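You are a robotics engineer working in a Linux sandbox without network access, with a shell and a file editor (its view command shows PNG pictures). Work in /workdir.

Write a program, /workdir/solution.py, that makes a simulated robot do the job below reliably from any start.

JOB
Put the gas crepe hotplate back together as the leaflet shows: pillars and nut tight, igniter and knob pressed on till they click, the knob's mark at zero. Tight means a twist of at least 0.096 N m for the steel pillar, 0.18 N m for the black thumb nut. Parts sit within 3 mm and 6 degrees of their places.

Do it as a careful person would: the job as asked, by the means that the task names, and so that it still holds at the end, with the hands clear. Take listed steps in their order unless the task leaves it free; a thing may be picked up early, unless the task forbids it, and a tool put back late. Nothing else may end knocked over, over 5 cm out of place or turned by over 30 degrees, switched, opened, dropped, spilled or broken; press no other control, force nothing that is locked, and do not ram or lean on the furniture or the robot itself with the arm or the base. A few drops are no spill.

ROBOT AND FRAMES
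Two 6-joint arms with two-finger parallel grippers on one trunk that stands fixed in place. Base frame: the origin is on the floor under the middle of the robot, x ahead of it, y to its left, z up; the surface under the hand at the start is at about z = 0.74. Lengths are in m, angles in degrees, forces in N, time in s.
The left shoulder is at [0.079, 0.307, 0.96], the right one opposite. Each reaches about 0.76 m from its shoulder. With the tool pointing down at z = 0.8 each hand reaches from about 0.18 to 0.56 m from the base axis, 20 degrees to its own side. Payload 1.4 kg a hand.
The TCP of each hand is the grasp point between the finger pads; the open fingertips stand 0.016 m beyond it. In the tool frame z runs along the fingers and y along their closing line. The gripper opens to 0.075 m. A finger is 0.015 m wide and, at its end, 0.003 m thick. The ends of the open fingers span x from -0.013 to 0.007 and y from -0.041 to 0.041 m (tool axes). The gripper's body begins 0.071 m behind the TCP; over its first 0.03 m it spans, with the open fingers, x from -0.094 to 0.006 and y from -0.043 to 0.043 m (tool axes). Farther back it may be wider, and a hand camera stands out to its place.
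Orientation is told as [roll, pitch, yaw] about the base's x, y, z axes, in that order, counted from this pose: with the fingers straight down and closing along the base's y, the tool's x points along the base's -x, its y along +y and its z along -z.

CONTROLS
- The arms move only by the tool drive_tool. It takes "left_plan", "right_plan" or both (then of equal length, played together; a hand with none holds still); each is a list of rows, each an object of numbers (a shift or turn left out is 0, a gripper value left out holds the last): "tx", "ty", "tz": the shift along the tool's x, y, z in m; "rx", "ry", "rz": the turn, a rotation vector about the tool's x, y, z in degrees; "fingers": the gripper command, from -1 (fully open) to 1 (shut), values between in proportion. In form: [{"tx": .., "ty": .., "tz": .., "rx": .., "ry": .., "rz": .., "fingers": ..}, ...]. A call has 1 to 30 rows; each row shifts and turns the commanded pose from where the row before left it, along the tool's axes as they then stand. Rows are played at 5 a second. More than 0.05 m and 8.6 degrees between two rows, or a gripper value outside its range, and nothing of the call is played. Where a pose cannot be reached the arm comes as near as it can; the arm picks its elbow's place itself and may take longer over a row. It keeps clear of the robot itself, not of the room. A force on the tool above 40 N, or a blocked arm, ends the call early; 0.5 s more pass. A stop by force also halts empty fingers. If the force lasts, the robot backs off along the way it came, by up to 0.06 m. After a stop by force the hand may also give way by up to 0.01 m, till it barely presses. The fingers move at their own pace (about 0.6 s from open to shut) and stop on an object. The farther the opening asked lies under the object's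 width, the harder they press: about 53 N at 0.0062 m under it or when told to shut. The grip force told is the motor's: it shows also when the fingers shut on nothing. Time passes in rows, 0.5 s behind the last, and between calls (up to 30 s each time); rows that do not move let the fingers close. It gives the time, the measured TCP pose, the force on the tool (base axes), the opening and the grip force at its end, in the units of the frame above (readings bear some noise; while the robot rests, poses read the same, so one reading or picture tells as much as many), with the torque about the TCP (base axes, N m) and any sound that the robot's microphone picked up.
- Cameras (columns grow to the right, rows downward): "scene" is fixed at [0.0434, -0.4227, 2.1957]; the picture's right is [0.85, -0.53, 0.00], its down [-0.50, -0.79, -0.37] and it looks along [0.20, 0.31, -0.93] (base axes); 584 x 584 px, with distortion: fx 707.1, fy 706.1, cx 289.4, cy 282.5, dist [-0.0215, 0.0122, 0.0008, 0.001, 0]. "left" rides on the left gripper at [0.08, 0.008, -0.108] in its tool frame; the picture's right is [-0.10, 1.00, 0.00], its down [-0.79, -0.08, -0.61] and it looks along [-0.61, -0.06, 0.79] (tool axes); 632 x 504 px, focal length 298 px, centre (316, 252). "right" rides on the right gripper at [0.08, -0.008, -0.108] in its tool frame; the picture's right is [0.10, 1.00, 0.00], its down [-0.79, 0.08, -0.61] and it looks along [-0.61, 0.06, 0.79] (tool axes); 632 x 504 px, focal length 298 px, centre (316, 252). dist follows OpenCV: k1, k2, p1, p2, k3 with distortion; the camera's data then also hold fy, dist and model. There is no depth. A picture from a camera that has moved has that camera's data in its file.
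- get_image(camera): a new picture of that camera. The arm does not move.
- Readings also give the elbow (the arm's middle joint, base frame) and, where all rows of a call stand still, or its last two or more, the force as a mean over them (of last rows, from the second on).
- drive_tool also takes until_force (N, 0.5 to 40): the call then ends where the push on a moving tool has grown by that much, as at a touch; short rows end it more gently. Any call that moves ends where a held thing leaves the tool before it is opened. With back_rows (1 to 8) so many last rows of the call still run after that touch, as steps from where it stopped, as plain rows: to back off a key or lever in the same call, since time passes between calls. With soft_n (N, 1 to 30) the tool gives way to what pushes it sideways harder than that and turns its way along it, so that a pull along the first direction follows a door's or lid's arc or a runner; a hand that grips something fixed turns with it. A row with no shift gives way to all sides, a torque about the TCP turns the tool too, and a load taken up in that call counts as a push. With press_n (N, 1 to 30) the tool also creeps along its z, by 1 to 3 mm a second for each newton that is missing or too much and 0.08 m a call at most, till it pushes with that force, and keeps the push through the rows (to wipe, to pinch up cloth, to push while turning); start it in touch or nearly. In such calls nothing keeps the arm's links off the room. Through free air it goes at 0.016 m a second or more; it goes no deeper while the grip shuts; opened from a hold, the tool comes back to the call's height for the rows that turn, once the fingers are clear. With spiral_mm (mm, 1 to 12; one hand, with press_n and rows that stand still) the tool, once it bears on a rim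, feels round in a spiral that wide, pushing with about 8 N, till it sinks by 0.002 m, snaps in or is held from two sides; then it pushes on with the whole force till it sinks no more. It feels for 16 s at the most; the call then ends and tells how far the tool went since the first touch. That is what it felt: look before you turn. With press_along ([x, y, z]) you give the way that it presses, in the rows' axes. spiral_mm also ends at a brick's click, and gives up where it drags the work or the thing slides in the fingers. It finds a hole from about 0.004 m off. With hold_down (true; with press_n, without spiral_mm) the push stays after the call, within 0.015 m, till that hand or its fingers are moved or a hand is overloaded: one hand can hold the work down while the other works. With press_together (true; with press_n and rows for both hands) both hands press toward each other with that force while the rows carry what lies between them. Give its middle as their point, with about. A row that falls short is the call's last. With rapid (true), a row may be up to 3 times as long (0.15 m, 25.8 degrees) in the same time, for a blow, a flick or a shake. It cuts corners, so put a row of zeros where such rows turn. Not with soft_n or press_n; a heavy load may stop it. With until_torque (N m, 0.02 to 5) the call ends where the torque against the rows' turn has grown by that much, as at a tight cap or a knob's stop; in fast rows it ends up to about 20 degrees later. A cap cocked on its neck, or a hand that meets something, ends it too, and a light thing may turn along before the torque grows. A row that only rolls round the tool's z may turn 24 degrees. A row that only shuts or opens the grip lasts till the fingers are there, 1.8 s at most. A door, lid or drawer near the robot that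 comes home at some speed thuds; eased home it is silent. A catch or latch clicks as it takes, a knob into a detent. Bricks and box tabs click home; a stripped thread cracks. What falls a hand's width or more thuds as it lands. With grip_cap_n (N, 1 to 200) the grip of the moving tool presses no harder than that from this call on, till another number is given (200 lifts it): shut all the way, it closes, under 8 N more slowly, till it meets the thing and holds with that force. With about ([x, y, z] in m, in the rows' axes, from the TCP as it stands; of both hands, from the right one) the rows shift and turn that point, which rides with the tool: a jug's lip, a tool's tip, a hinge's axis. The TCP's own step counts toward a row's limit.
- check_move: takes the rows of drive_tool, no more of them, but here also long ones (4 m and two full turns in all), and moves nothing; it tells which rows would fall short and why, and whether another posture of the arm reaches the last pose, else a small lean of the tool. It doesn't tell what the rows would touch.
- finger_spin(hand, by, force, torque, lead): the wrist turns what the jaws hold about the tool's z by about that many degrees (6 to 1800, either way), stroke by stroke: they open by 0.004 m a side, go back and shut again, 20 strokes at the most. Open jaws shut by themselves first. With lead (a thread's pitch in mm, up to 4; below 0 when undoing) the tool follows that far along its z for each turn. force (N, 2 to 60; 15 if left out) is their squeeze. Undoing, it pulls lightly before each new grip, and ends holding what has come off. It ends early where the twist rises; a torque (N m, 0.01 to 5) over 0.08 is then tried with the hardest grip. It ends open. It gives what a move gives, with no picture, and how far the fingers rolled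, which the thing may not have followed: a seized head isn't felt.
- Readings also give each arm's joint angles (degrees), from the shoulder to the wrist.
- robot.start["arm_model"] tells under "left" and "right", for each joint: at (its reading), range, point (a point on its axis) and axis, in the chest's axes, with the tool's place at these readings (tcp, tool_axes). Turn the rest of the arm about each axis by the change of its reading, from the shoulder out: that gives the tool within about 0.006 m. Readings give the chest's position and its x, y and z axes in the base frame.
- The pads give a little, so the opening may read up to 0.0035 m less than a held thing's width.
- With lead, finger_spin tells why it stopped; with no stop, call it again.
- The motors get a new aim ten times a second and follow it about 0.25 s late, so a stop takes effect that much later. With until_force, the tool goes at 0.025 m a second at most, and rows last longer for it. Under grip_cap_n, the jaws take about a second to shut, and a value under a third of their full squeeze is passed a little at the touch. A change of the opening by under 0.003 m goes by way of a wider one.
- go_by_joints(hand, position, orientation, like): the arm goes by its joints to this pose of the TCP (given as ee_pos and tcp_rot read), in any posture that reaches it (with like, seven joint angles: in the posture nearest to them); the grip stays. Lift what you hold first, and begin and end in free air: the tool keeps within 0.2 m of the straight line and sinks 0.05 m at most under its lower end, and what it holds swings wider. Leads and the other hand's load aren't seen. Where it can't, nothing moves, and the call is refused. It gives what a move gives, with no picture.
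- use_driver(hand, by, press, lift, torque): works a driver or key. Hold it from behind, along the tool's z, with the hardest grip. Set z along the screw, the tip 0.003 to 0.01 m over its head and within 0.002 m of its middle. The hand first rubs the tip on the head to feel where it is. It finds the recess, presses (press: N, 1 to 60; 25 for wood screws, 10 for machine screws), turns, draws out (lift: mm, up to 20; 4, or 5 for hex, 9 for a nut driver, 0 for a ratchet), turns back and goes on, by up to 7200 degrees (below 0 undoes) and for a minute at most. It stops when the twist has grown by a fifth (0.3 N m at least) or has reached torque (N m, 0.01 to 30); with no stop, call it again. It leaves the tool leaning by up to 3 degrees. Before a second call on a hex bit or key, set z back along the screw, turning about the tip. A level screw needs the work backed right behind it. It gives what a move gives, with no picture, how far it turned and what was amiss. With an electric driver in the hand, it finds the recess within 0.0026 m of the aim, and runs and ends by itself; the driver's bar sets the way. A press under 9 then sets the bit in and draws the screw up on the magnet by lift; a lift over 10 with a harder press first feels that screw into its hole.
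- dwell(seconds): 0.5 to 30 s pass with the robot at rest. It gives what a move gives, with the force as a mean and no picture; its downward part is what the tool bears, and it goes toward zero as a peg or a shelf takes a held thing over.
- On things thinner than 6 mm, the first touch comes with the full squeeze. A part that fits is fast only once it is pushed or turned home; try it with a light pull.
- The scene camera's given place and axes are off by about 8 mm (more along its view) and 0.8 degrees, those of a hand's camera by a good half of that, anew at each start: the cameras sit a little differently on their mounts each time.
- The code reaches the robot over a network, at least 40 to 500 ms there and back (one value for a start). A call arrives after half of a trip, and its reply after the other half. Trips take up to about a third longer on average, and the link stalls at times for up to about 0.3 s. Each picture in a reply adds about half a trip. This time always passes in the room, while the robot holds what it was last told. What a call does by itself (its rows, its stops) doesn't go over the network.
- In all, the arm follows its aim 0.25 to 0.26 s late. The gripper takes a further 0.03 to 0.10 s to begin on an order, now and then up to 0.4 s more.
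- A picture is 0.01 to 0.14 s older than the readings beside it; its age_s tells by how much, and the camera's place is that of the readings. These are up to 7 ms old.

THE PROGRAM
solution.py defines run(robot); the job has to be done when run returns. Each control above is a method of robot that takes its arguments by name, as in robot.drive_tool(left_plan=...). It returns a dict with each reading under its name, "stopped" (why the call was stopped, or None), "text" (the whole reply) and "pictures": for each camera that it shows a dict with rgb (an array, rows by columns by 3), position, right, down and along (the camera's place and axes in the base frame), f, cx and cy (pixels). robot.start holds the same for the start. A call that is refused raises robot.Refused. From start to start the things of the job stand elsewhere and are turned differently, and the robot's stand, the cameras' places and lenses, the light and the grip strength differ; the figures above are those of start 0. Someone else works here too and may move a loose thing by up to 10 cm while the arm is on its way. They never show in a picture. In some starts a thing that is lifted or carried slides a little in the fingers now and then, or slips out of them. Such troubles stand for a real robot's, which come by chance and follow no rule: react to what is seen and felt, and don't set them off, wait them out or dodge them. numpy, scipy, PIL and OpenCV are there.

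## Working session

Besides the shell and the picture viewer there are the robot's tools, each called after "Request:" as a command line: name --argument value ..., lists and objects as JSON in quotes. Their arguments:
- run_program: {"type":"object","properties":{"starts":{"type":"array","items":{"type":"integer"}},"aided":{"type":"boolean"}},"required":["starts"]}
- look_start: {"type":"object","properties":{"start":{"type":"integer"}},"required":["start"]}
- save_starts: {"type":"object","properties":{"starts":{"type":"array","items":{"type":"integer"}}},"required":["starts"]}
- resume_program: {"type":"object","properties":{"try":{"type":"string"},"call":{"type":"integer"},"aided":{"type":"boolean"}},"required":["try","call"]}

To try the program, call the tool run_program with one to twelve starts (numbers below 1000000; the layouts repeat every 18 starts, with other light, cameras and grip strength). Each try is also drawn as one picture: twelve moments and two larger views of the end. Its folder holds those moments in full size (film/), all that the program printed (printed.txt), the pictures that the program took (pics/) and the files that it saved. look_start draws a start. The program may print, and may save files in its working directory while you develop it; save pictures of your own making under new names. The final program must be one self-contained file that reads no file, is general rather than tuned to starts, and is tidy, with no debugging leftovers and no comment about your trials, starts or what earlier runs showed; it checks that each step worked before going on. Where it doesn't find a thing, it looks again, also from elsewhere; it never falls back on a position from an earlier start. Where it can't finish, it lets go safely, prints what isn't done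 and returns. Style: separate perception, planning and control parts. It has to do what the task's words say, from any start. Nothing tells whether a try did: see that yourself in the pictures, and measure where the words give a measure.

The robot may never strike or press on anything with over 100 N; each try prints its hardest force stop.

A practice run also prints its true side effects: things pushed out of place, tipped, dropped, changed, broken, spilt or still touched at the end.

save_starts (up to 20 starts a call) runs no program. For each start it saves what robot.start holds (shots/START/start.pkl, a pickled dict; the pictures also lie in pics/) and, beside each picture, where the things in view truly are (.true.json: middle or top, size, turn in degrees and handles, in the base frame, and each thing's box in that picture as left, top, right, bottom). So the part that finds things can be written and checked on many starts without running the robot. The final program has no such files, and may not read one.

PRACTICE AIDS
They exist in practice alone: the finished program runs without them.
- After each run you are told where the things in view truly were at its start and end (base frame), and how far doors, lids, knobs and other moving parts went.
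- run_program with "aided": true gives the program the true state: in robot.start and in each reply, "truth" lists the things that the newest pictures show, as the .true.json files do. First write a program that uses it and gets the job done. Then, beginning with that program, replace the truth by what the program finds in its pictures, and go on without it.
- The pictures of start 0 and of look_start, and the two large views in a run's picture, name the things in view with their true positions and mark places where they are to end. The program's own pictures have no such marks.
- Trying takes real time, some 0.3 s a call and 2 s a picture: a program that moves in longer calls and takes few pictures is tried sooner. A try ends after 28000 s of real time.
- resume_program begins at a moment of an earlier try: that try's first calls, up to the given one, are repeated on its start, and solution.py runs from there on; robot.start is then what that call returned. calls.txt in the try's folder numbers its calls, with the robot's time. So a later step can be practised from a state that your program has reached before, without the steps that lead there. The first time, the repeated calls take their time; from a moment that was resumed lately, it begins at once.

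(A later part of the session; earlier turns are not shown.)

Request:
run_program --starts '[224,225,226,227,228,229,230,231,232,233,234,235]' --aided false

```text
start 224: the program ran to its end; ended at 2150 s after 886 calls; force stops 0; side effects: none; picture: runs/027_start224/film.png
truly, at the start (base frame, m): hotplate body middle [0.57, 0.017, 0.787], turned -90.0 degrees; blue drip shield middle [0.755, -0.221, 0.749], turned 93.0 degrees; copper sleeve middle [0.605, -0.274, 0.75], turned 89.0 degrees; star burner middle [0.489, -0.384, 0.751], turned 66.0 degrees; brass flame cap middle [0.392, -0.148, 0.748], turned 163.0 degrees; brass flame cap middle [0.44, -0.259, 0.748], turned 47.0 degrees; brass flame cap middle [0.615, -0.192, 0.748], turned 168.0 degrees; brass flame cap middle [0.677, -0.432, 0.748], turned 78.0 degrees; brass flame cap middle [0.511, -0.245, 0.748], turned 27.0 degrees; brass flame cap middle [0.412, -0.203, 0.748], turned -8.0 degrees; baking plate middle [0.609, 0.314, 0.762], turned -93.0 degrees; steel pillar middle [0.416, 0.481, 0.749], turned 167.0 degrees; steel pillar middle [0.407, 0.371, 0.786], turned -95.0 degrees; steel pillar middle [0.465, 0.324, 0.755], turned -69.0 degrees; white igniter middle [0.405, 0.254, 0.781], turned -133.0 degrees; black thumb nut middle [0.465, -0.15, 0.748], turned -157.0 degrees
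truly, at the end (base frame, m): hotplate body middle [0.57, 0.018, 0.787], turned -90.0 degrees; blue drip shield middle [0.591, 0.019, 0.789], turned 94.0 degrees; copper sleeve middle [0.591, 0.018, 0.794], turned 120.0 degrees; star burner middle [0.59, 0.018, 0.814], turned 91.0 degrees; brass flame cap middle [0.538, 0.047, 0.824], turned 78.0 degrees; brass flame cap middle [0.539, -0.012, 0.824], turned 69.0 degrees; baking plate middle [0.591, 0.018, 0.863], turned -91.0 degrees; steel pillar middle [0.542, -0.066, 0.814], turned 116.0 degrees; steel pillar middle [0.541, 0.102, 0.814], turned -25.0 degrees; white igniter middle [0.493, 0.018, 0.81], turned -130.0 degrees; gas knob middle [0.44, 0.017, 0.791], turned -89.0 degrees; peg board middle [0.399, 0.346, 0.75], turned -93.0 degrees
The hotplate is put together.

start 225: the program ran to its end; ended at 1700 s after 693 calls; force stops 0; side effects: none; picture: runs/027_start225/film.png
truly, at the start (base frame, m): hotplate body middle [0.475, -0.025, 0.787], turned -90.0 degrees; blue drip shield middle [0.642, -0.287, 0.749], turned 4.0 degrees; copper sleeve middle [0.563, -0.424, 0.75], turned 151.0 degrees; star burner middle [0.402, -0.435, 0.751], turned -173.0 degrees; brass flame cap middle [0.287, -0.208, 0.748], turned -138.0 degrees; brass flame cap middle [0.467, -0.289, 0.748], turned 159.0 degrees; brass flame cap middle [0.365, -0.272, 0.748], turned -22.0 degrees; brass flame cap middle [0.519, -0.234, 0.748], turned -150.0 degrees; brass flame cap middle [0.268, -0.069, 0.748], turned -59.0 degrees; brass flame cap middle [0.437, -0.215, 0.748], turned -78.0 degrees; baking plate middle [0.538, 0.24, 0.762], turned -87.0 degrees; steel pillar middle [0.371, 0.366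, 0.774], turned 105.0 degrees; steel pillar middle [0.413, 0.278, 0.757], turned -87.0 degrees; steel pillar middle [0.337, 0.244, 0.786], turned 26.0 degrees; white igniter middle [0.279, 0.264, 0.769], turned -6.0 degrees; black thumb nut middle [0.648, -0.542, 0.748], turned -19.0 degrees
truly, at the end (base frame, m): hotplate body middle [0.475, -0.025, 0.787], turned -90.0 degrees; blue drip shield middle [0.495, -0.025, 0.789], turned 94.0 degrees; star burner middle [0.494, -0.025, 0.814], turned -30.0 degrees; brass flame cap middle [0.494, -0.083, 0.824], turned -80.0 degrees; baking plate middle [0.494, -0.024, 0.863], turned -90.0 degrees; steel pillar middle [0.447, 0.059, 0.814], turned 121.0 degrees; steel pillar middle [0.446, -0.109, 0.814], turned -73.0 degrees; steel pillar middle [0.592, -0.025, 0.814], turned 3.0 degrees; white igniter middle [0.398, -0.025, 0.81], turned -7.0 degrees; gas knob middle [0.345, -0.025, 0.791], turned -90.0 degrees; peg board middle [0.348, 0.253, 0.75], turned -93.0 degrees
The hotplate is put together.

start 226: the program ran to its end; ended at 1599 s after 695 calls; force stops 0; side effects: none; picture: runs/027_start226/film.png
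truly, at the start (base frame, m): hotplate body middle [0.48, 0.049, 0.787], turned -91.0 degrees; blue drip shield middle [0.535, -0.179, 0.749], turned -85.0 degrees; copper sleeve middle [0.675, -0.26, 0.75], turned 80.0 degrees; star burner middle [0.343, -0.444, 0.751], turned -102.0 degrees; brass flame cap middle [0.341, -0.138, 0.748], turned 153.0 degrees; brass flame cap middle [0.318, -0.257, 0.748], turned -19.0 degrees; brass flame cap middle [0.411, -0.212, 0.748], turned 26.0 degrees; brass flame cap middle [0.653, -0.132, 0.748], turned 5.0 degrees; brass flame cap middle [0.52, -0.439, 0.748], turned 55.0 degrees; brass flame cap middle [0.712, -0.37, 0.748], turned -29.0 degrees; baking plate middle [0.505, 0.335, 0.762], turned -84.0 degrees; steel pillar middle [0.267, 0.41, 0.774], turned -132.0 degrees; steel pillar middle [0.322, 0.385, 0.786], turned -90.0 degrees; steel pillar middle [0.267, 0.344, 0.774], turned -84.0 degrees; white igniter middle [0.291, 0.181, 0.769], turned 60.0 degrees; black thumb nut middle [0.384, -0.305, 0.748], turned -152.0 degrees
truly, at the end (base frame, m): hotplate body middle [0.48, 0.049, 0.787], turned -91.0 degrees; blue drip shield middle [0.501, 0.049, 0.789], turned -37.0 degrees; copper sleeve middle [0.5, 0.049, 0.794], turned 79.0 degrees; star burner middle [0.501, 0.049, 0.814], turned -91.0 degrees; brass flame cap middle [0.5, -0.01, 0.824], turned -13.0 degrees; brass flame cap middle [0.449, 0.021, 0.824], turned 133.0 degrees; baking plate middle [0.5, 0.05, 0.863], turned -91.0 degrees; steel pillar middle [0.451, -0.034, 0.814], turned -58.0 degrees; steel pillar middle [0.453, 0.134, 0.814], turned -85.0 degrees; steel pillar middle [0.597, 0.048, 0.814], turned -166.0 degrees; white igniter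 middle [0.403, 0.05, 0.81], turned 59.0 degrees; gas knob middle [0.35, 0.051, 0.791], turned -91.0 degrees; peg board middle [0.322, 0.36, 0.75], turned -90.0 degrees
The hotplate is put together.

start 227: the program ran to its end; ended at 1802 s after 686 calls; force stops 0; side effects: none; picture: runs/027_start227/film.png
truly, at the start (base frame, m): hotplate body middle [0.442, 0.067, 0.787], turned -92.0 degrees; blue drip shield middle [0.589, -0.176, 0.749], turned 2.0 degrees; copper sleeve middle [0.394, -0.134, 0.75], turned -105.0 degrees; star burner middle [0.356, -0.339, 0.751], turned 167.0 degrees; brass flame cap middle [0.251, -0.097, 0.748], turned 57.0 degrees; brass flame cap middle [0.466, -0.122, 0.748], turned 22.0 degrees; brass flame cap middle [0.321, -0.102, 0.748], turned 155.0 degrees; brass flame cap middle [0.385, -0.193, 0.748], turned 67.0 degrees; brass flame cap middle [0.554, -0.343, 0.748], turned 109.0 degrees; brass flame cap middle [0.287, -0.22, 0.748], turned -161.0 degrees; baking plate middle [0.47, 0.343, 0.762], turned 94.0 degrees; steel pillar middle [0.215, 0.452, 0.774], turned -102.0 degrees; steel pillar middle [0.292, 0.419, 0.786], turned -72.0 degrees; steel pillar middle [0.278, 0.377, 0.786], turned -90.0 degrees; white igniter middle [0.302, 0.25, 0.769], turned 144.0 degrees; black thumb nut middle [0.718, -0.164, 0.748], turned 4.0 degrees
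truly, at the end (base frame, m): hotplate body middle [0.442, 0.067, 0.787], turned -92.0 degrees; blue drip shield middle [0.462, 0.067, 0.789], turned 71.0 degrees; star burner middle [0.462, 0.067, 0.814], turned 148.0 degrees; baking plate middle [0.463, 0.067, 0.863], turned 89.0 degrees; steel pillar middle [0.411, -0.016, 0.814], turned -70.0 degrees; steel pillar middle [0.416, 0.152, 0.814], turned -68.0 degrees; white igniter middle [0.365, 0.07, 0.81], turned 142.0 degrees; gas knob middle [0.312, 0.071, 0.791], turned -93.0 degrees; peg board middle [0.278, 0.402, 0.75], turned -90.0 degrees; caramel pot middle [0.29, -0.765, 0.749], turned -90.0 degrees; rolled jam pancake middle [0.39, -0.75, 0.752], turned -95.0 degrees; rolled ham galette middle [0.49, -0.75, 0.752], turned -82.0 degrees
The hotplate is put together.

start 228: the program ran to its end; ended at 1493 s after 661 calls; force stops 0; side effects: none; picture: runs/027_start228/film.png
truly, at the start (base frame, m): hotplate body middle [0.441, 0.178, 0.787], turned -91.0 degrees; blue drip shield middle [0.642, -0.205, 0.749], turned -63.0 degrees; copper sleeve middle [0.437, 0.003, 0.75], turned 117.0 degrees; star burner middle [0.303, -0.18, 0.751], turned 0.0 degrees; brass flame cap middle [0.342, -0.01, 0.748], turned -100.0 degrees; brass flame cap middle [0.235, 0.195, 0.748], turned 177.0 degrees; brass flame cap middle [0.242, -0.072, 0.748], turned -24.0 degrees; brass flame cap middle [0.294, 0.018, 0.748], turned -97.0 degrees; brass flame cap middle [0.309, -0.078, 0.748], turned 151.0 degrees; brass flame cap middle [0.714, 0.065, 0.748], turned 117.0 degrees; baking plate middle [0.436, 0.492, 0.762], turned -90.0 degrees; steel pillar middle [0.329, 0.646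, 0.774], turned 112.0 degrees; steel pillar middle [0.211, 0.561, 0.774], turned 106.0 degrees; steel pillar middle [0.27, 0.492, 0.786], turned -88.0 degrees; white igniter middle [0.284, 0.429, 0.781], turned 115.0 degrees; black thumb nut middle [0.48, -0.273, 0.748], turned 174.0 degrees
truly, at the end (base frame, m): hotplate body middle [0.441, 0.178, 0.787], turned -91.0 degrees; blue drip shield middle [0.461, 0.178, 0.789], turned -61.0 degrees; copper sleeve middle [0.461, 0.178, 0.794], turned -104.0 degrees; star burner middle [0.461, 0.178, 0.814], turned 89.0 degrees; brass flame cap middle [0.513, 0.207, 0.824], turned -30.0 degrees; brass flame cap middle [0.462, 0.237, 0.824], turned -37.0 degrees; brass flame cap middle [0.41, 0.208, 0.824], turned 151.0 degrees; baking plate middle [0.46, 0.178, 0.863], turned -90.0 degrees; steel pillar middle [0.412, 0.094, 0.814], turned 116.0 degrees; steel pillar middle [0.414, 0.262, 0.814], turned 109.0 degrees; steel pillar middle [0.558, 0.177, 0.814], turned 16.0 degrees; white igniter middle [0.364, 0.179, 0.81], turned 115.0 degrees; gas knob middle [0.311, 0.179, 0.791], turned -91.0 degrees; peg board middle [0.269, 0.517, 0.75], turned -88.0 degrees; caramel pot middle [0.29, -0.665, 0.749], turned -90.0 degrees; rolled jam pancake middle [0.39, -0.65, 0.752], turned -95.0 degrees
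The hotplate is put together.

start 229: the program ran to its end; ended at 1385 s after 633 calls; force stops 7, the hardest at 40 N; side effects: none; picture: runs/027_start229/film.png
truly, at the start (base frame, m): hotplate body middle [0.532, -0.088, 0.787], turned -89.0 degrees; blue drip shield middle [0.61, -0.331, 0.749], turned -86.0 degrees; copper sleeve middle [0.466, -0.254, 0.75], turned 33.0 degrees; star burner middle [0.68, -0.549, 0.751], turned -112.0 degrees; brass flame cap middle [0.327, -0.043, 0.748], turned 86.0 degrees; brass flame cap middle [0.341, -0.309, 0.748], turned -78.0 degrees; brass flame cap middle [0.419, -0.321, 0.748], turned -76.0 degrees; brass flame cap middle [0.417, -0.498, 0.748], turned 127.0 degrees; brass flame cap middle [0.494, -0.351, 0.748], turned -91.0 degrees; brass flame cap middle [0.311, -0.116, 0.748], turned -147.0 degrees; baking plate middle [0.581, 0.198, 0.762], turned -95.0 degrees; steel pillar middle [0.429, 0.381, 0.774], turned -40.0 degrees; steel pillar middle [0.356, 0.247, 0.786], turned -94.0 degrees; steel pillar middle [0.4, 0.205, 0.774], turned -165.0 degrees; white igniter middle [0.41, 0.127, 0.769], turned 167.0 degrees; black thumb nut middle [0.78, -0.16, 0.748], turned -25.0 degrees
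truly, at the end (base frame, m): hotplate body middle [0.532, -0.088, 0.787], turned -89.0 degrees; blue drip shield middle [0.552, -0.087, 0.789], turned -25.0 degrees; copper sleeve middle [0.552, -0.087, 0.794], turned 33.0 degrees; star burner middle [0.552, -0.087, 0.814], turned -29.0 degrees; brass flame cap middle [0.327, -0.043, 0.748], turned 86.0 degrees; brass flame cap middle [0.341, -0.309, 0.748], turned -78.0 degrees; brass flame cap middle [0.419, -0.321, 0.748], turned -76.0 degrees; brass flame cap middle [0.417, -0.498, 0.748], turned 127.0 degrees; brass flame cap middle [0.494, -0.351, 0.748], turned -91.0 degrees; brass flame cap middle [0.311, -0.116, 0.748], turned -147.0 degrees; baking plate middle [0.581, 0.198, 0.762], turned -95.0 degrees; steel pillar middle [0.505, -0.172, 0.814], turned 10.0 degrees; steel pillar middle [0.501, -0.004, 0.814], turned -5.0 degrees; steel pillar middle [0.648, -0.085, 0.814], turned 175.0 degrees; white igniter middle [0.455, -0.089, 0.81], turned 137.0 degrees; black thumb nut middle [0.781, -0.159, 0.748], turned -24.0 degrees
Not finished, because the right arm stopped: stopped in row 6 (right hand): the force on the tool passed its limit at 40 N (the readings are from after the stop); the commanded pose is now the measured one. Still to be fitted: 1 x black thumb nut, 6 x brass flame cap, 1 x baking plate, 1 x gas knob.

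start 230: the program ran to its end; ended at 1582 s after 676 calls; force stops 0; side effects: none; picture: runs/027_start230/film.png
truly, at the start (base frame, m): hotplate body middle [0.471, 0.081, 0.787], turned -92.0 degrees; blue drip shield middle [0.729, -0.153, 0.749], turned -2.0 degrees; copper sleeve middle [0.624, -0.315, 0.75], turned 87.0 degrees; star burner middle [0.428, -0.391, 0.751], turned -100.0 degrees; brass flame cap middle [0.309, -0.143, 0.748], turned 49.0 degrees; brass flame cap middle [0.543, -0.098, 0.748], turned -96.0 degrees; brass flame cap middle [0.382, -0.146, 0.748], turned -17.0 degrees; brass flame cap middle [0.694, 0.017, 0.748], turned 16.0 degrees; brass flame cap middle [0.459, -0.074, 0.748], turned 61.0 degrees; brass flame cap middle [0.354, -0.229, 0.748], turned -23.0 degrees; baking plate middle [0.536, 0.351, 0.762], turned -88.0 degrees; steel pillar middle [0.361, 0.564, 0.774], turned 6.0 degrees; steel pillar middle [0.265, 0.54, 0.774], turned -2.0 degrees; steel pillar middle [0.286, 0.392, 0.749], turned -87.0 degrees; white igniter middle [0.363, 0.347, 0.781], turned 174.0 degrees; black thumb nut middle [0.518, -0.205, 0.748], turned 53.0 degrees
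truly, at the end (base frame, m): hotplate body middle [0.471, 0.081, 0.787], turned -92.0 degrees; blue drip shield middle [0.491, 0.081, 0.789], turned -13.0 degrees; copper sleeve middle [0.491, 0.08, 0.794], turned 104.0 degrees; star burner middle [0.491, 0.08, 0.814], turned -92.0 degrees; brass flame cap middle [0.44, 0.11, 0.824], turned 7.0 degrees; brass flame cap middle [0.493, 0.139, 0.824], turned -46.0 degrees; baking plate middle [0.49, 0.081, 0.863], turned -91.0 degrees; steel pillar middle [0.588, 0.077, 0.814], turned 9.0 degrees; steel pillar middle [0.445, 0.166, 0.814], turned -1.0 degrees; steel pillar middle [0.44, -0.002, 0.814], turned 15.0 degrees; white igniter middle [0.394, 0.084, 0.81], turned 171.0 degrees; gas knob middle [0.341, 0.085, 0.791], turned -92.0 degrees; peg board middle [0.349, 0.401, 0.75], turned -95.0 degrees; caramel pot middle [0.34, -0.765, 0.749], turned -90.0 degrees; rolled jam pancake middle [0.44, -0.75, 0.752], turned -95.0 degrees
The hotplate is put together.

start 231: the program ran to its end; ended at 2284 s after 906 calls; force stops 0; side effects: none; picture: runs/027_start231/film.png
truly, at the start (base frame, m): hotplate body middle [0.536, 0.02, 0.787], turned -87.0 degrees; blue drip shield middle [0.589, -0.219, 0.749], turned -89.0 degrees; copper sleeve middle [0.79, -0.133, 0.75], turned -99.0 degrees; star burner middle [0.514, -0.426, 0.751], turned -138.0 degrees; brass flame cap middle [0.363, -0.154, 0.748], turned 37.0 degrees; brass flame cap middle [0.391, -0.289, 0.748], turned 28.0 degrees; brass flame cap middle [0.415, -0.164, 0.748], turned -53.0 degrees; brass flame cap middle [0.334, -0.042, 0.748], turned -34.0 degrees; brass flame cap middle [0.347, -0.217, 0.748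], turned 100.0 degrees; brass flame cap middle [0.349, -0.361, 0.748], turned -115.0 degrees; baking plate middle [0.564, 0.344, 0.762], turned -93.0 degrees; steel pillar middle [0.35, 0.525, 0.774], turned -46.0 degrees; steel pillar middle [0.408, 0.412, 0.786], turned -84.0 degrees; steel pillar middle [0.326, 0.321, 0.774], turned -40.0 degrees; white igniter middle [0.323, 0.286, 0.748], turned -92.0 degrees; black thumb nut middle [0.766, -0.206, 0.748], turned -150.0 degrees
truly, at the end (base frame, m): hotplate body middle [0.536, 0.021, 0.787], turned -87.0 degrees; blue drip shield middle [0.556, 0.023, 0.789], turned -25.0 degrees; baking plate middle [0.555, 0.022, 0.863], turned -87.0 degrees; steel pillar middle [0.503, 0.103, 0.814], turned 1.0 degrees; white igniter middle [0.459, 0.017, 0.81], turned 108.0 degrees; gas knob middle [0.406, 0.014, 0.791], turned -85.0 degrees; peg board middle [0.385, 0.37, 0.75], turned -90.0 degrees
The hotplate is put together.

start 232: the program ran to its end; ended at 1825 s after 753 calls; force stops 0; side effects: none; picture: runs/027_start232/film.png
truly, at the start (base frame, m): hotplate body middle [0.537, 0.175, 0.787], turned -89.0 degrees; blue drip shield middle [0.768, -0.165, 0.749], turned 6.0 degrees; copper sleeve middle [0.792, -0.288, 0.75], turned -105.0 degrees; star burner middle [0.522, -0.324, 0.751], turned -89.0 degrees; brass flame cap middle [0.444, 0.017, 0.748], turned -7.0 degrees; brass flame cap middle [0.362, -0.023, 0.748], turned -43.0 degrees; brass flame cap middle [0.567, -0.124, 0.748], turned 158.0 degrees; brass flame cap middle [0.421, -0.193, 0.748], turned -4.0 degrees; brass flame cap middle [0.55, -0.068, 0.748], turned -15.0 degrees; brass flame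 cap middle [0.384, -0.115, 0.748], turned 102.0 degrees; baking plate middle [0.579, 0.497, 0.762], turned 82.0 degrees; steel pillar middle [0.414, 0.577, 0.774], turned -25.0 degrees; steel pillar middle [0.362, 0.559, 0.786], turned 30.0 degrees; steel pillar middle [0.415, 0.449, 0.774], turned 168.0 degrees; white igniter middle [0.313, 0.378, 0.769], turned -163.0 degrees; black thumb nut middle [0.68, -0.041, 0.748], turned -58.0 degrees
truly, at the end (base frame, m): hotplate body middle [0.537, 0.176, 0.787], turned -88.0 degrees; blue drip shield middle [0.558, 0.177, 0.789], turned 70.0 degrees; copper sleeve middle [0.557, 0.177, 0.794], turned -15.0 degrees; star burner middle [0.557, 0.176, 0.814], turned -88.0 degrees; brass flame cap middle [0.559, 0.118, 0.824], turned -110.0 degrees; brass flame cap middle [0.507, 0.145, 0.824], turned 28.0 degrees; baking plate middle [0.557, 0.176, 0.863], turned 91.0 degrees; steel pillar middle [0.507, 0.259, 0.814], turned -19.0 degrees; steel pillar middle [0.511, 0.091, 0.814], turned 117.0 degrees; white igniter middle [0.46, 0.174, 0.81], turned -162.0 degrees; gas knob middle [0.407, 0.172, 0.791], turned -88.0 degrees; peg board middle [0.371, 0.46, 0.75], turned -90.0 degrees; caramel pot middle [0.39, -0.715, 0.749], turned -90.0 degrees; rolled jam pancake middle [0.49, -0.7, 0.752], turned -95.0 degrees
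The hotplate is put together.

start 233: the program ran to its end; ended at 1685 s after 735 calls; force stops 0; side effects: none; picture: runs/027_start233/film.png
truly, at the start (base frame, m): hotplate body middle [0.533, -0.083, 0.787], turned -87.0 degrees; blue drip shield middle [0.631, -0.343, 0.749], turned -84.0 degrees; copper sleeve middle [0.726, -0.51, 0.75], turned -148.0 degrees; star burner middle [0.439, -0.518, 0.751], turned -79.0 degrees; brass flame cap middle [0.415, -0.272, 0.748], turned 180.0 degrees; brass flame cap middle [0.347, -0.344, 0.748], turned -41.0 degrees; brass flame cap middle [0.325, -0.135, 0.748], turned -75.0 degrees; brass flame cap middle [0.512, -0.288, 0.748], turned 91.0 degrees; brass flame cap middle [0.456, -0.315, 0.748], turned 97.0 degrees; brass flame cap middle [0.432, -0.379, 0.748], turned -150.0 degrees; baking plate middle [0.573, 0.198, 0.762], turned -93.0 degrees; steel pillar middle [0.353, 0.408, 0.774], turned -161.0 degrees; steel pillar middle [0.367, 0.324, 0.786], turned -89.0 degrees; steel pillar middle [0.353, 0.29, 0.774], turned -2.0 degrees; white igniter middle [0.309, 0.196, 0.769], turned -147.0 degrees; black thumb nut middle [0.609, -0.541, 0.748], turned -137.0 degrees
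truly, at the end (base frame, m): hotplate body middle [0.533, -0.084, 0.787], turned -87.0 degrees; blue drip shield middle [0.553, -0.082, 0.789], turned -42.0 degrees; copper sleeve middle [0.553, -0.083, 0.794], turned -144.0 degrees; star burner middle [0.552, -0.083, 0.814], turned -87.0 degrees; brass flame cap middle [0.503, -0.115, 0.824], turned -38.0 degrees; brass flame cap middle [0.556, -0.142, 0.824], turned 0.0 degrees; brass flame cap middle [0.5, -0.056, 0.824], turned -17.0 degrees; baking plate middle [0.553, -0.081, 0.863], turned -87.0 degrees; steel pillar middle [0.509, -0.169, 0.814], turned -146.0 degrees; steel pillar middle [0.5, -0.001, 0.814], turned 129.0 degrees; white igniter middle [0.456, -0.087, 0.81], turned 156.0 degrees; gas knob middle [0.403, -0.09, 0.791], turned -88.0 degrees; peg board middle [0.39, 0.277, 0.75], turned -94.0 degrees
The hotplate is put together.

start 234: the program ran to its end; ended at 1699 s after 667 calls; force stops 0; side effects: none; picture: runs/027_start234/film.png
truly, at the start (base frame, m): hotplate body middle [0.408, 0.067, 0.787], turned -92.0 degrees; blue drip shield middle [0.512, -0.169, 0.749], turned -88.0 degrees; copper sleeve middle [0.634, -0.005, 0.75], turned 78.0 degrees; star burner middle [0.448, -0.4, 0.751], turned -59.0 degrees; brass flame cap middle [0.327, -0.124, 0.748], turned -176.0 degrees; brass flame cap middle [0.38, -0.264, 0.748], turned -52.0 degrees; brass flame cap middle [0.258, -0.313, 0.748], turned -155.0 degrees; brass flame cap middle [0.378, -0.134, 0.748], turned 66.0 degrees; brass flame cap middle [0.244, -0.243, 0.748], turned -178.0 degrees; brass flame cap middle [0.274, -0.131, 0.748], turned 90.0 degrees; baking plate middle [0.479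, 0.351, 0.762], turned -86.0 degrees; steel pillar middle [0.257, 0.546, 0.774], turned -48.0 degrees; steel pillar middle [0.315, 0.428, 0.749], turned 110.0 degrees; steel pillar middle [0.227, 0.395, 0.786], turned 112.0 degrees; white igniter middle [0.242, 0.283, 0.769], turned -87.0 degrees; black thumb nut middle [0.581, -0.318, 0.748], turned -3.0 degrees
truly, at the end (base frame, m): hotplate body middle [0.408, 0.067, 0.787], turned -92.0 degrees; blue drip shield middle [0.428, 0.066, 0.789], turned -91.0 degrees; copper sleeve middle [0.428, 0.067, 0.794], turned -136.0 degrees; star burner middle [0.428, 0.066, 0.814], turned -32.0 degrees; brass flame cap middle [0.478, 0.034, 0.824], turned 151.0 degrees; brass flame cap middle [0.425, 0.006, 0.824], turned -143.0 degrees; brass flame cap middle [0.375, 0.038, 0.824], turned 142.0 degrees; baking plate middle [0.428, 0.067, 0.863], turned -92.0 degrees; steel pillar middle [0.382, 0.152, 0.814], turned -47.0 degrees; steel pillar middle [0.376, -0.016, 0.814], turned 109.0 degrees; steel pillar middle [0.524, 0.062, 0.814], turned -30.0 degrees; white igniter middle [0.331, 0.07, 0.81], turned -89.0 degrees; gas knob middle [0.278, 0.072, 0.791], turned -92.0 degrees; peg board middle [0.252, 0.411, 0.75], turned -92.0 degrees; caramel pot middle [0.29, -0.765, 0.749], turned -90.0 degrees; rolled jam pancake middle [0.39, -0.75, 0.752], turned -95.0 degrees
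The hotplate is put together.

start 235: the program ran to its end; ended at 1553 s after 654 calls; force stops 0; side effects: none; picture: runs/027_start235/film.png
truly, at the start (base frame, m): hotplate body middle [0.425, 0.175, 0.787], turned -90.0 degrees; blue drip shield middle [0.49, -0.07, 0.749], turned -94.0 degrees; copper sleeve middle [0.684, -0.225, 0.75], turned -142.0 degrees; star burner middle [0.386, -0.28, 0.751], turned -160.0 degrees; brass flame cap middle [0.228, 0.061, 0.748], turned 123.0 degrees; brass flame cap middle [0.357, 0.021, 0.748], turned -142.0 degrees; brass flame cap middle [0.335, -0.163, 0.748], turned 95.0 degrees; brass flame cap middle [0.207, 0.005, 0.748], turned -65.0 degrees; brass flame cap middle [0.336, -0.08, 0.748], turned -179.0 degrees; brass flame cap middle [0.295, -0.027, 0.748], turned 7.0 degrees; baking plate middle [0.486, 0.461, 0.762], turned -90.0 degrees; steel pillar middle [0.289, 0.638, 0.774], turned 165.0 degrees; steel pillar middle [0.217, 0.522, 0.774], turned 101.0 degrees; steel pillar middle [0.257, 0.505, 0.786], turned -70.0 degrees; white igniter middle [0.337, 0.483, 0.769], turned 72.0 degrees; black thumb nut middle [0.699, 0.031, 0.748], turned 82.0 degrees
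truly, at the end (base frame, m): hotplate body middle [0.425, 0.175, 0.787], turned -90.0 degrees; blue drip shield middle [0.445, 0.175, 0.789], turned 37.0 degrees; copper sleeve middle [0.445, 0.175, 0.794], turned -111.0 degrees; star burner middle [0.444, 0.175, 0.814], turned -150.0 degrees; brass flame cap middle [0.393, 0.205, 0.824], turned -105.0 degrees; brass flame cap middle [0.444, 0.234, 0.824], turned 38.0 degrees; baking plate middle [0.446, 0.175, 0.863], turned -89.0 degrees; steel pillar middle [0.397, 0.259, 0.814], turned 103.0 degrees; steel pillar middle [0.542, 0.175, 0.814], turned 4.0 degrees; white igniter middle [0.348, 0.175, 0.81], turned 72.0 degrees; gas knob middle [0.295, 0.175, 0.791], turned -90.0 degrees; peg board middle [0.276, 0.508, 0.75], turned -93.0 degrees; caramel pot middle [0.29, -0.665, 0.749], turned -90.0 degrees; rolled jam pancake middle [0.39, -0.65, 0.752], turned -95.0 degrees; rolled ham galette middle [0.49, -0.65, 0.752], turned -82.0 degrees; brown takeaway box inner wall middle [0.41, -0.798, 0.741], turned to -0.0 degrees (shut 90.0, open 0.0)
truly, parts that move: brown takeaway box inner wall turns from 90 (shut) to 0 (open) degrees: -0 at the start, -0 to -0 on the way, -0 at the end
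The hotplate is put together.
```

```bash
cd /workdir; ls runs/027_start229 runs/027_start229/pics | tail -30; tail -60 runs/027_start229/calls.txt | cut -c1-260
```

```text
650_right.json
650_right.png
657_right.json
657_right.png
659_right.json
659_right.png
662_right.json
662_right.png
664_right.json
664_right.png
666_right.json
666_right.png
668_right.json
668_right.png
670_right.json
670_right.png
672_right.json
672_right.png
674_right.json
674_right.png
676_right.json
676_right.png
678_right.json
678_right.png
680_right.json
680_right.png
683_right.json
683_right.png
685_right.json
685_right.png
574 1280.9 s drive_tool
575 1281.1 s get_image
576 1285.7 s drive_tool
577 1285.8 s get_image
578 1288.1 s drive_tool
579 1288.3 s get_image
580 1291.4 s drive_tool
581 1291.6 s get_image
582 1293.6 s drive_tool
583 1293.7 s get_image
584 1296.5 s drive_tool
585 1296.6 s get_image
586 1299.6 s drive_tool
587 1299.7 s get_image
588 1302.1 s drive_tool
589 1302.2 s get_image
590 1308.8 s drive_tool
591 1309.1 s get_image
592 1311.9 s drive_tool
593 1312.0 s get_image
594 1314.7 s drive_tool
595 1316.5 s drive_tool
596 1317.3 s drive_tool
597 1318.2 s drive_tool
598 1321.0 s drive_tool
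599 1327.5 s drive_tool
600 1327.7 s get_image
601 1330.2 s drive_tool
602 1330.4 s get_image
603 1333.5 s drive_tool
604 1333.6 s get_image
605 1338.9 s drive_tool
606 1339.0 s get_image
607 1341.3 s drive_tool
608 1341.5 s get_image
609 1344.6 s drive_tool
610 1344.7 s get_image
611 1347.0 s drive_tool
612 1347.1 s get_image
613 1349.8 s drive_tool
614 1350.0 s get_image
615 1352.8 s drive_tool
616 1352.9 s get_image
617 1355.3 s drive_tool
618 1355.5 s get_image
619 1362.2 s drive_tool
620 1362.4 s get_image
621 1363.2 s drive_tool
622 1363.4 s get_image
623 1366.4 s drive_tool
624 1369.0 s drive_tool
625 1369.2 s get_image
626 1370.0 s drive_tool
627 1370.2 s get_image
628 1372.7 s drive_tool
629 1374.6 s drive_tool
630 1375.5 s drive_tool
631 1376.3 s drive_tool
632 1379.1 s drive_tool
633 1384.6 s drive_tool
```

View /workdir/runs/027_start229/film.png

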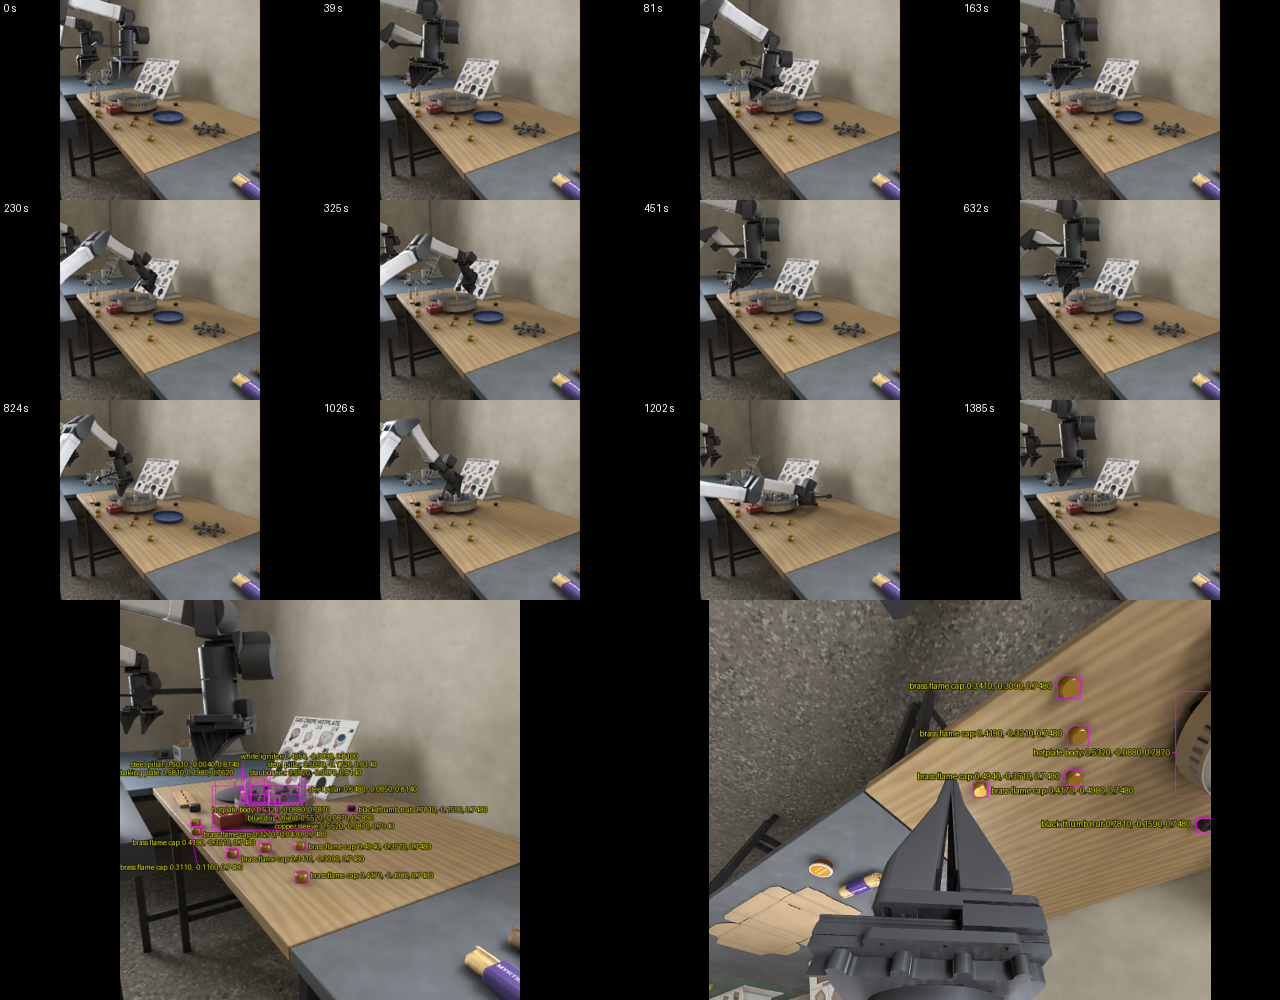

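```bash
cd /workdir; ls runs/027_start229; sed -n 440,575p runs/027_start229/calls.txt | awk '{printf "%s %s %s | ", $1,$2,substr($4,1,3)} END{print ""}'; cat runs/027_start229/pics/685_right.json | cut -c1-900; cat dev/mode.py dev/exE.py; cat dev/rec.py
```

```text
calls.txt
film
film.png
pics
printed.txt
solution.py
440 1044.4 dri | 441 1047.0 dri | 442 1047.2 get | 443 1049.5 dri | 444 1051.6 dri | 445 1052.4 dri | 446 1053.5 dri | 447 1056.3 dri | 448 1062.8 dri | 449 1062.9 get | 450 1065.5 dri | 451 1065.6 get | 452 1068.8 dri | 453 1068.9 get | 454 1074.0 dri | 455 1074.1 get | 456 1075.0 dri | 457 1075.2 get | 458 1076.0 dri | 459 1076.8 dri | 460 1077.6 dri | 461 1080.5 dri | 462 1082.7 dri | 463 1082.8 get | 464 1085.4 dri | 465 1085.6 get | 466 1088.7 dri | 467 1088.8 get | 468 1092.6 dri | 469 1097.1 dri | 470 1097.2 get | 471 1099.5 dri | 472 1099.7 get | 473 1103.8 dri | 474 1103.9 get | 475 1107.2 dri | 476 1107.4 get | 477 1110.2 dri | 478 1110.3 get | 479 1113.6 dri | 480 1113.8 get | 481 1116.9 dri | 482 1117.0 get | 483 1120.6 dri | 484 1120.7 get | 485 1123.4 dri | 486 1123.5 get | 487 1126.1 dri | 488 1126.2 get | 489 1128.7 dri | 490 1128.9 get | 491 1132.8 dri | 492 1136.0 dri | 493 1136.2 get | 494 1139.7 dri | 495 1139.8 get | 496 1143.6 dri | 497 1143.7 get | 498 1147.5 dri | 499 1147.6 get | 500 1151.3 dri | 501 1151.5 get | 502 1156.2 dri | 503 1156.3 get | 504 1160.5 dri | 505 1160.6 get | 506 1163.7 dri | 507 1163.9 get | 508 1167.0 dri | 509 1167.1 get | 510 1169.8 dri | 511 1170.0 get | 512 1172.1 dri | 513 1172.2 get | 514 1175.1 dri | 515 1175.2 get | 516 1178.0 dri | 517 1178.1 get | 518 1180.8 dri | 519 1181.0 get | 520 1183.3 dri | 521 1183.5 get | 522 1190.3 dri | 523 1190.5 get | 524 1191.3 dri | 525 1191.5 get | 526 1194.4 dri | 527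 1197.0 dri | 528 1197.2 get | 529 1199.5 dri | 530 1201.5 dri | 531 1202.4 dri | 532 1203.2 dri | 533 1206.0 dri | 534 1212.7 dri | 535 1212.8 get | 536 1215.5 dri | 537 1215.6 get | 538 1218.7 dri | 539 1219.0 get | 540 1224.4 dri | 541 1224.5 get | 542 1226.8 dri | 543 1227.0 get | 544 1230.1 dri | 545 1230.2 get | 546 1232.5 dri | 547 1232.6 get | 548 1235.4 dri | 549 1235.5 get | 550 1238.3 dri | 551 1238.4 get | 552 1240.7 dri | 553 1240.9 get | 554 1248.4 dri | 555 1248.5 get | 556 1251.5 dri | 557 1254.2 dri | 558 1254.3 get | 559 1256.8 dri | 560 1258.4 dri | 561 1259.2 dri | 562 1260.1 dri | 563 1262.9 dri | 564 1264.7 dri | 565 1265.6 dri | 566 1266.4 dri | 567 1269.2 dri | 568 1273.9 dri | 569 1274.0 get | 570 1274.9 dri | 571 1275.1 get | 572 1277.6 dri | 573 1277.8 get | 574 1280.9 dri | 575 1281.1 get | 
{"position": [0.7799, -0.2873, 0.871], "right": [-0.1462, -0.3709, -0.9171], "down": [-0.9888, 0.0268, 0.1468], "along": [-0.0298, 0.9282, -0.3707], "f": 297.5, "cx": 316.0, "cy": 252.0, "age_s": 0.07}
def MODE(job,B): pass
np.set_printoptions(precision=1,suppress=True,linewidth=200)
DBG=SimpleNamespace(robot=None,f=None,k=0,truth=[],skip=[],loose=[],failed=[],limit=2800)
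def dbg(*a,view=None,things=()):
    tag=''
    if view is not None:
        DBG.k+=1; tag='#%d'%DBG.k
        im=cv2.resize(view.rgb.astype(np.uint8),None,fx=2,fy=2,interpolation=cv2.INTER_CUBIC)
        for t in things:
            uv=view.project(t.pose.apply(t.kind.outline(t.pose.inv().apply(view.camera.p)).points))
            for u,ok in zip(uv,view.shows(uv)):
                if np.abs(u).max()<3000: cv2.circle(im,tuple(int(x) for x in np.rint(((u+.5)*2-.5)*8)),8,(0,255,0) if ok else (255,0,255),-1,cv2.LINE_AA,3)
        os.makedirs('dbg',exist_ok=True); cv2.imwrite('dbg/%03d.jpg'%DBG.k,im[...,::-1],[1,88])
        DBG.robot.note(k=DBG.k,tag=a[0],camera=(view.camera.p,view.camera.R),mount=(view.mount.p,view.mount.R),things=[(t.kind.name,t.pose.p,t.pose.R) for t in things])
    print(DBG.robot.n,'%.0fs'%DBG.robot.t,*[np.round(np.array(x,float),2).tolist() if isinstance(x,list) else x for x in a],tag,file=DBG.f,flush=True)
def tru(bench,thing):
    """estimate minus truth (mm), both relative to the body"""
    T=DBG.robot.truth; B=[t for t in T if t['name']=='hotplate body'] or [t for t in DBG.robot.start.get('truth',[]) if t['name']=='hotplate body']
    L=[t for t in T if t['name']==thing.kind.name]
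    if not B or not L: return ''
    R=rot_z(B[0]['yaw']+90); b=bench.calibration.body
    shift=b.p-(np.r_[B[0]['centre'][:2],.74]+R@[.0205,0,0])
    t=min(L,key=lambda t:length(np.array(t['centre'])+shift-thing.middle))
    return 'tru %s T%d Y%d z%.0f'%((thing.middle-shift-t['centre'])*1000,t['tilt'],t['yaw'],t['foot_top_z'][0]*1000-740)
def dev_plan(job):
    b=job.bench; B=b.calibration.body
    dbg('survey',len(b.things),'table %.1f'%(b.table*1000),B.p*1000,'%.1f'%B.yaw,' '.join('%s %.2f'%(t.kind.name.split()[-1][:3],t.merit) for t in b.things))
    pickle.dump((B.p,B.R,[(t.kind.name,t.pose.p,t.pose.R,t.merit) for t in b.things],b.border,b.calibration.x),open('found.pkl','wb'))
    MODE(job,B)
def run(robot):
    import traceback
    robot=DBG.robot=Rec(robot); DBG.f=open('trace.txt','w'); job=Job(robot)
    try: job.work(); print("done",robot.t,DBG.failed)
    except TROUBLES as e: dbg('!! GIVE UP',repr(e)); job.give_up(e)
    except Exception as e: dbg(traceback.format_exc()); print('FAIL',robot.t,repr(e))
import pickle, time as _time, os
class Rec:
    """development wrapper: logs every call and reply; can replay the calls of an earlier try first"""
    def __init__(s,robot,replay=None,upto=0):
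        s._r=robot; s.start=robot.start; s.Refused=robot.Refused; s._f=open('log.pkl','wb'); s.n=0; s.t=0; s.truth=[]; s.old=[]; s.upto=upto
        if replay:
            with open(replay,'rb') as f:
                while True:
                    try: e=pickle.load(f)
                    except Exception: break
                    if e[1]!='note' and e[0]<=upto: s.old.append(e)
            for e in s.old:
                for c in e[3]['pictures'].values(): c['rgb']=cv2.imdecode(c['rgb'],1)
            s.start=s.old[0][3]
        s._put('start',{},s.start)
    def _put(s,name,kw,r):
        s.t=r.get('time_s',s.t); s.truth=r.get('truth',s.truth)
        r=dict(r); r.pop('arm_model',None)
        r['pictures']={c:{**p,'rgb':cv2.imencode('.png',p['rgb'])[1]} for c,p in r.get('pictures',{}).items()}
        pickle.dump((s.n,name,kw,r,_time.time()),s._f); s._f.flush()
    def note(s,**kw): s._put('note',kw,{})
    def __getattr__(s,name):
        f=getattr(s._r,name)
        def g(**kw):
            s.n+=1
            if s.n<=s.upto:
                e=s.old[s.n]; assert e[1]==name,(s.n,e[1],name)
                s._put(name,e[2],e[3])
                if 'refused' in e[3]: raise s.Refused(e[3]['refused'])
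                return e[3]
            try: r=f(**kw)
            except s.Refused as e: s._put(name,kw,{'refused':str(e)}); raise
            s._put(name,kw,r); return r
        return g
```

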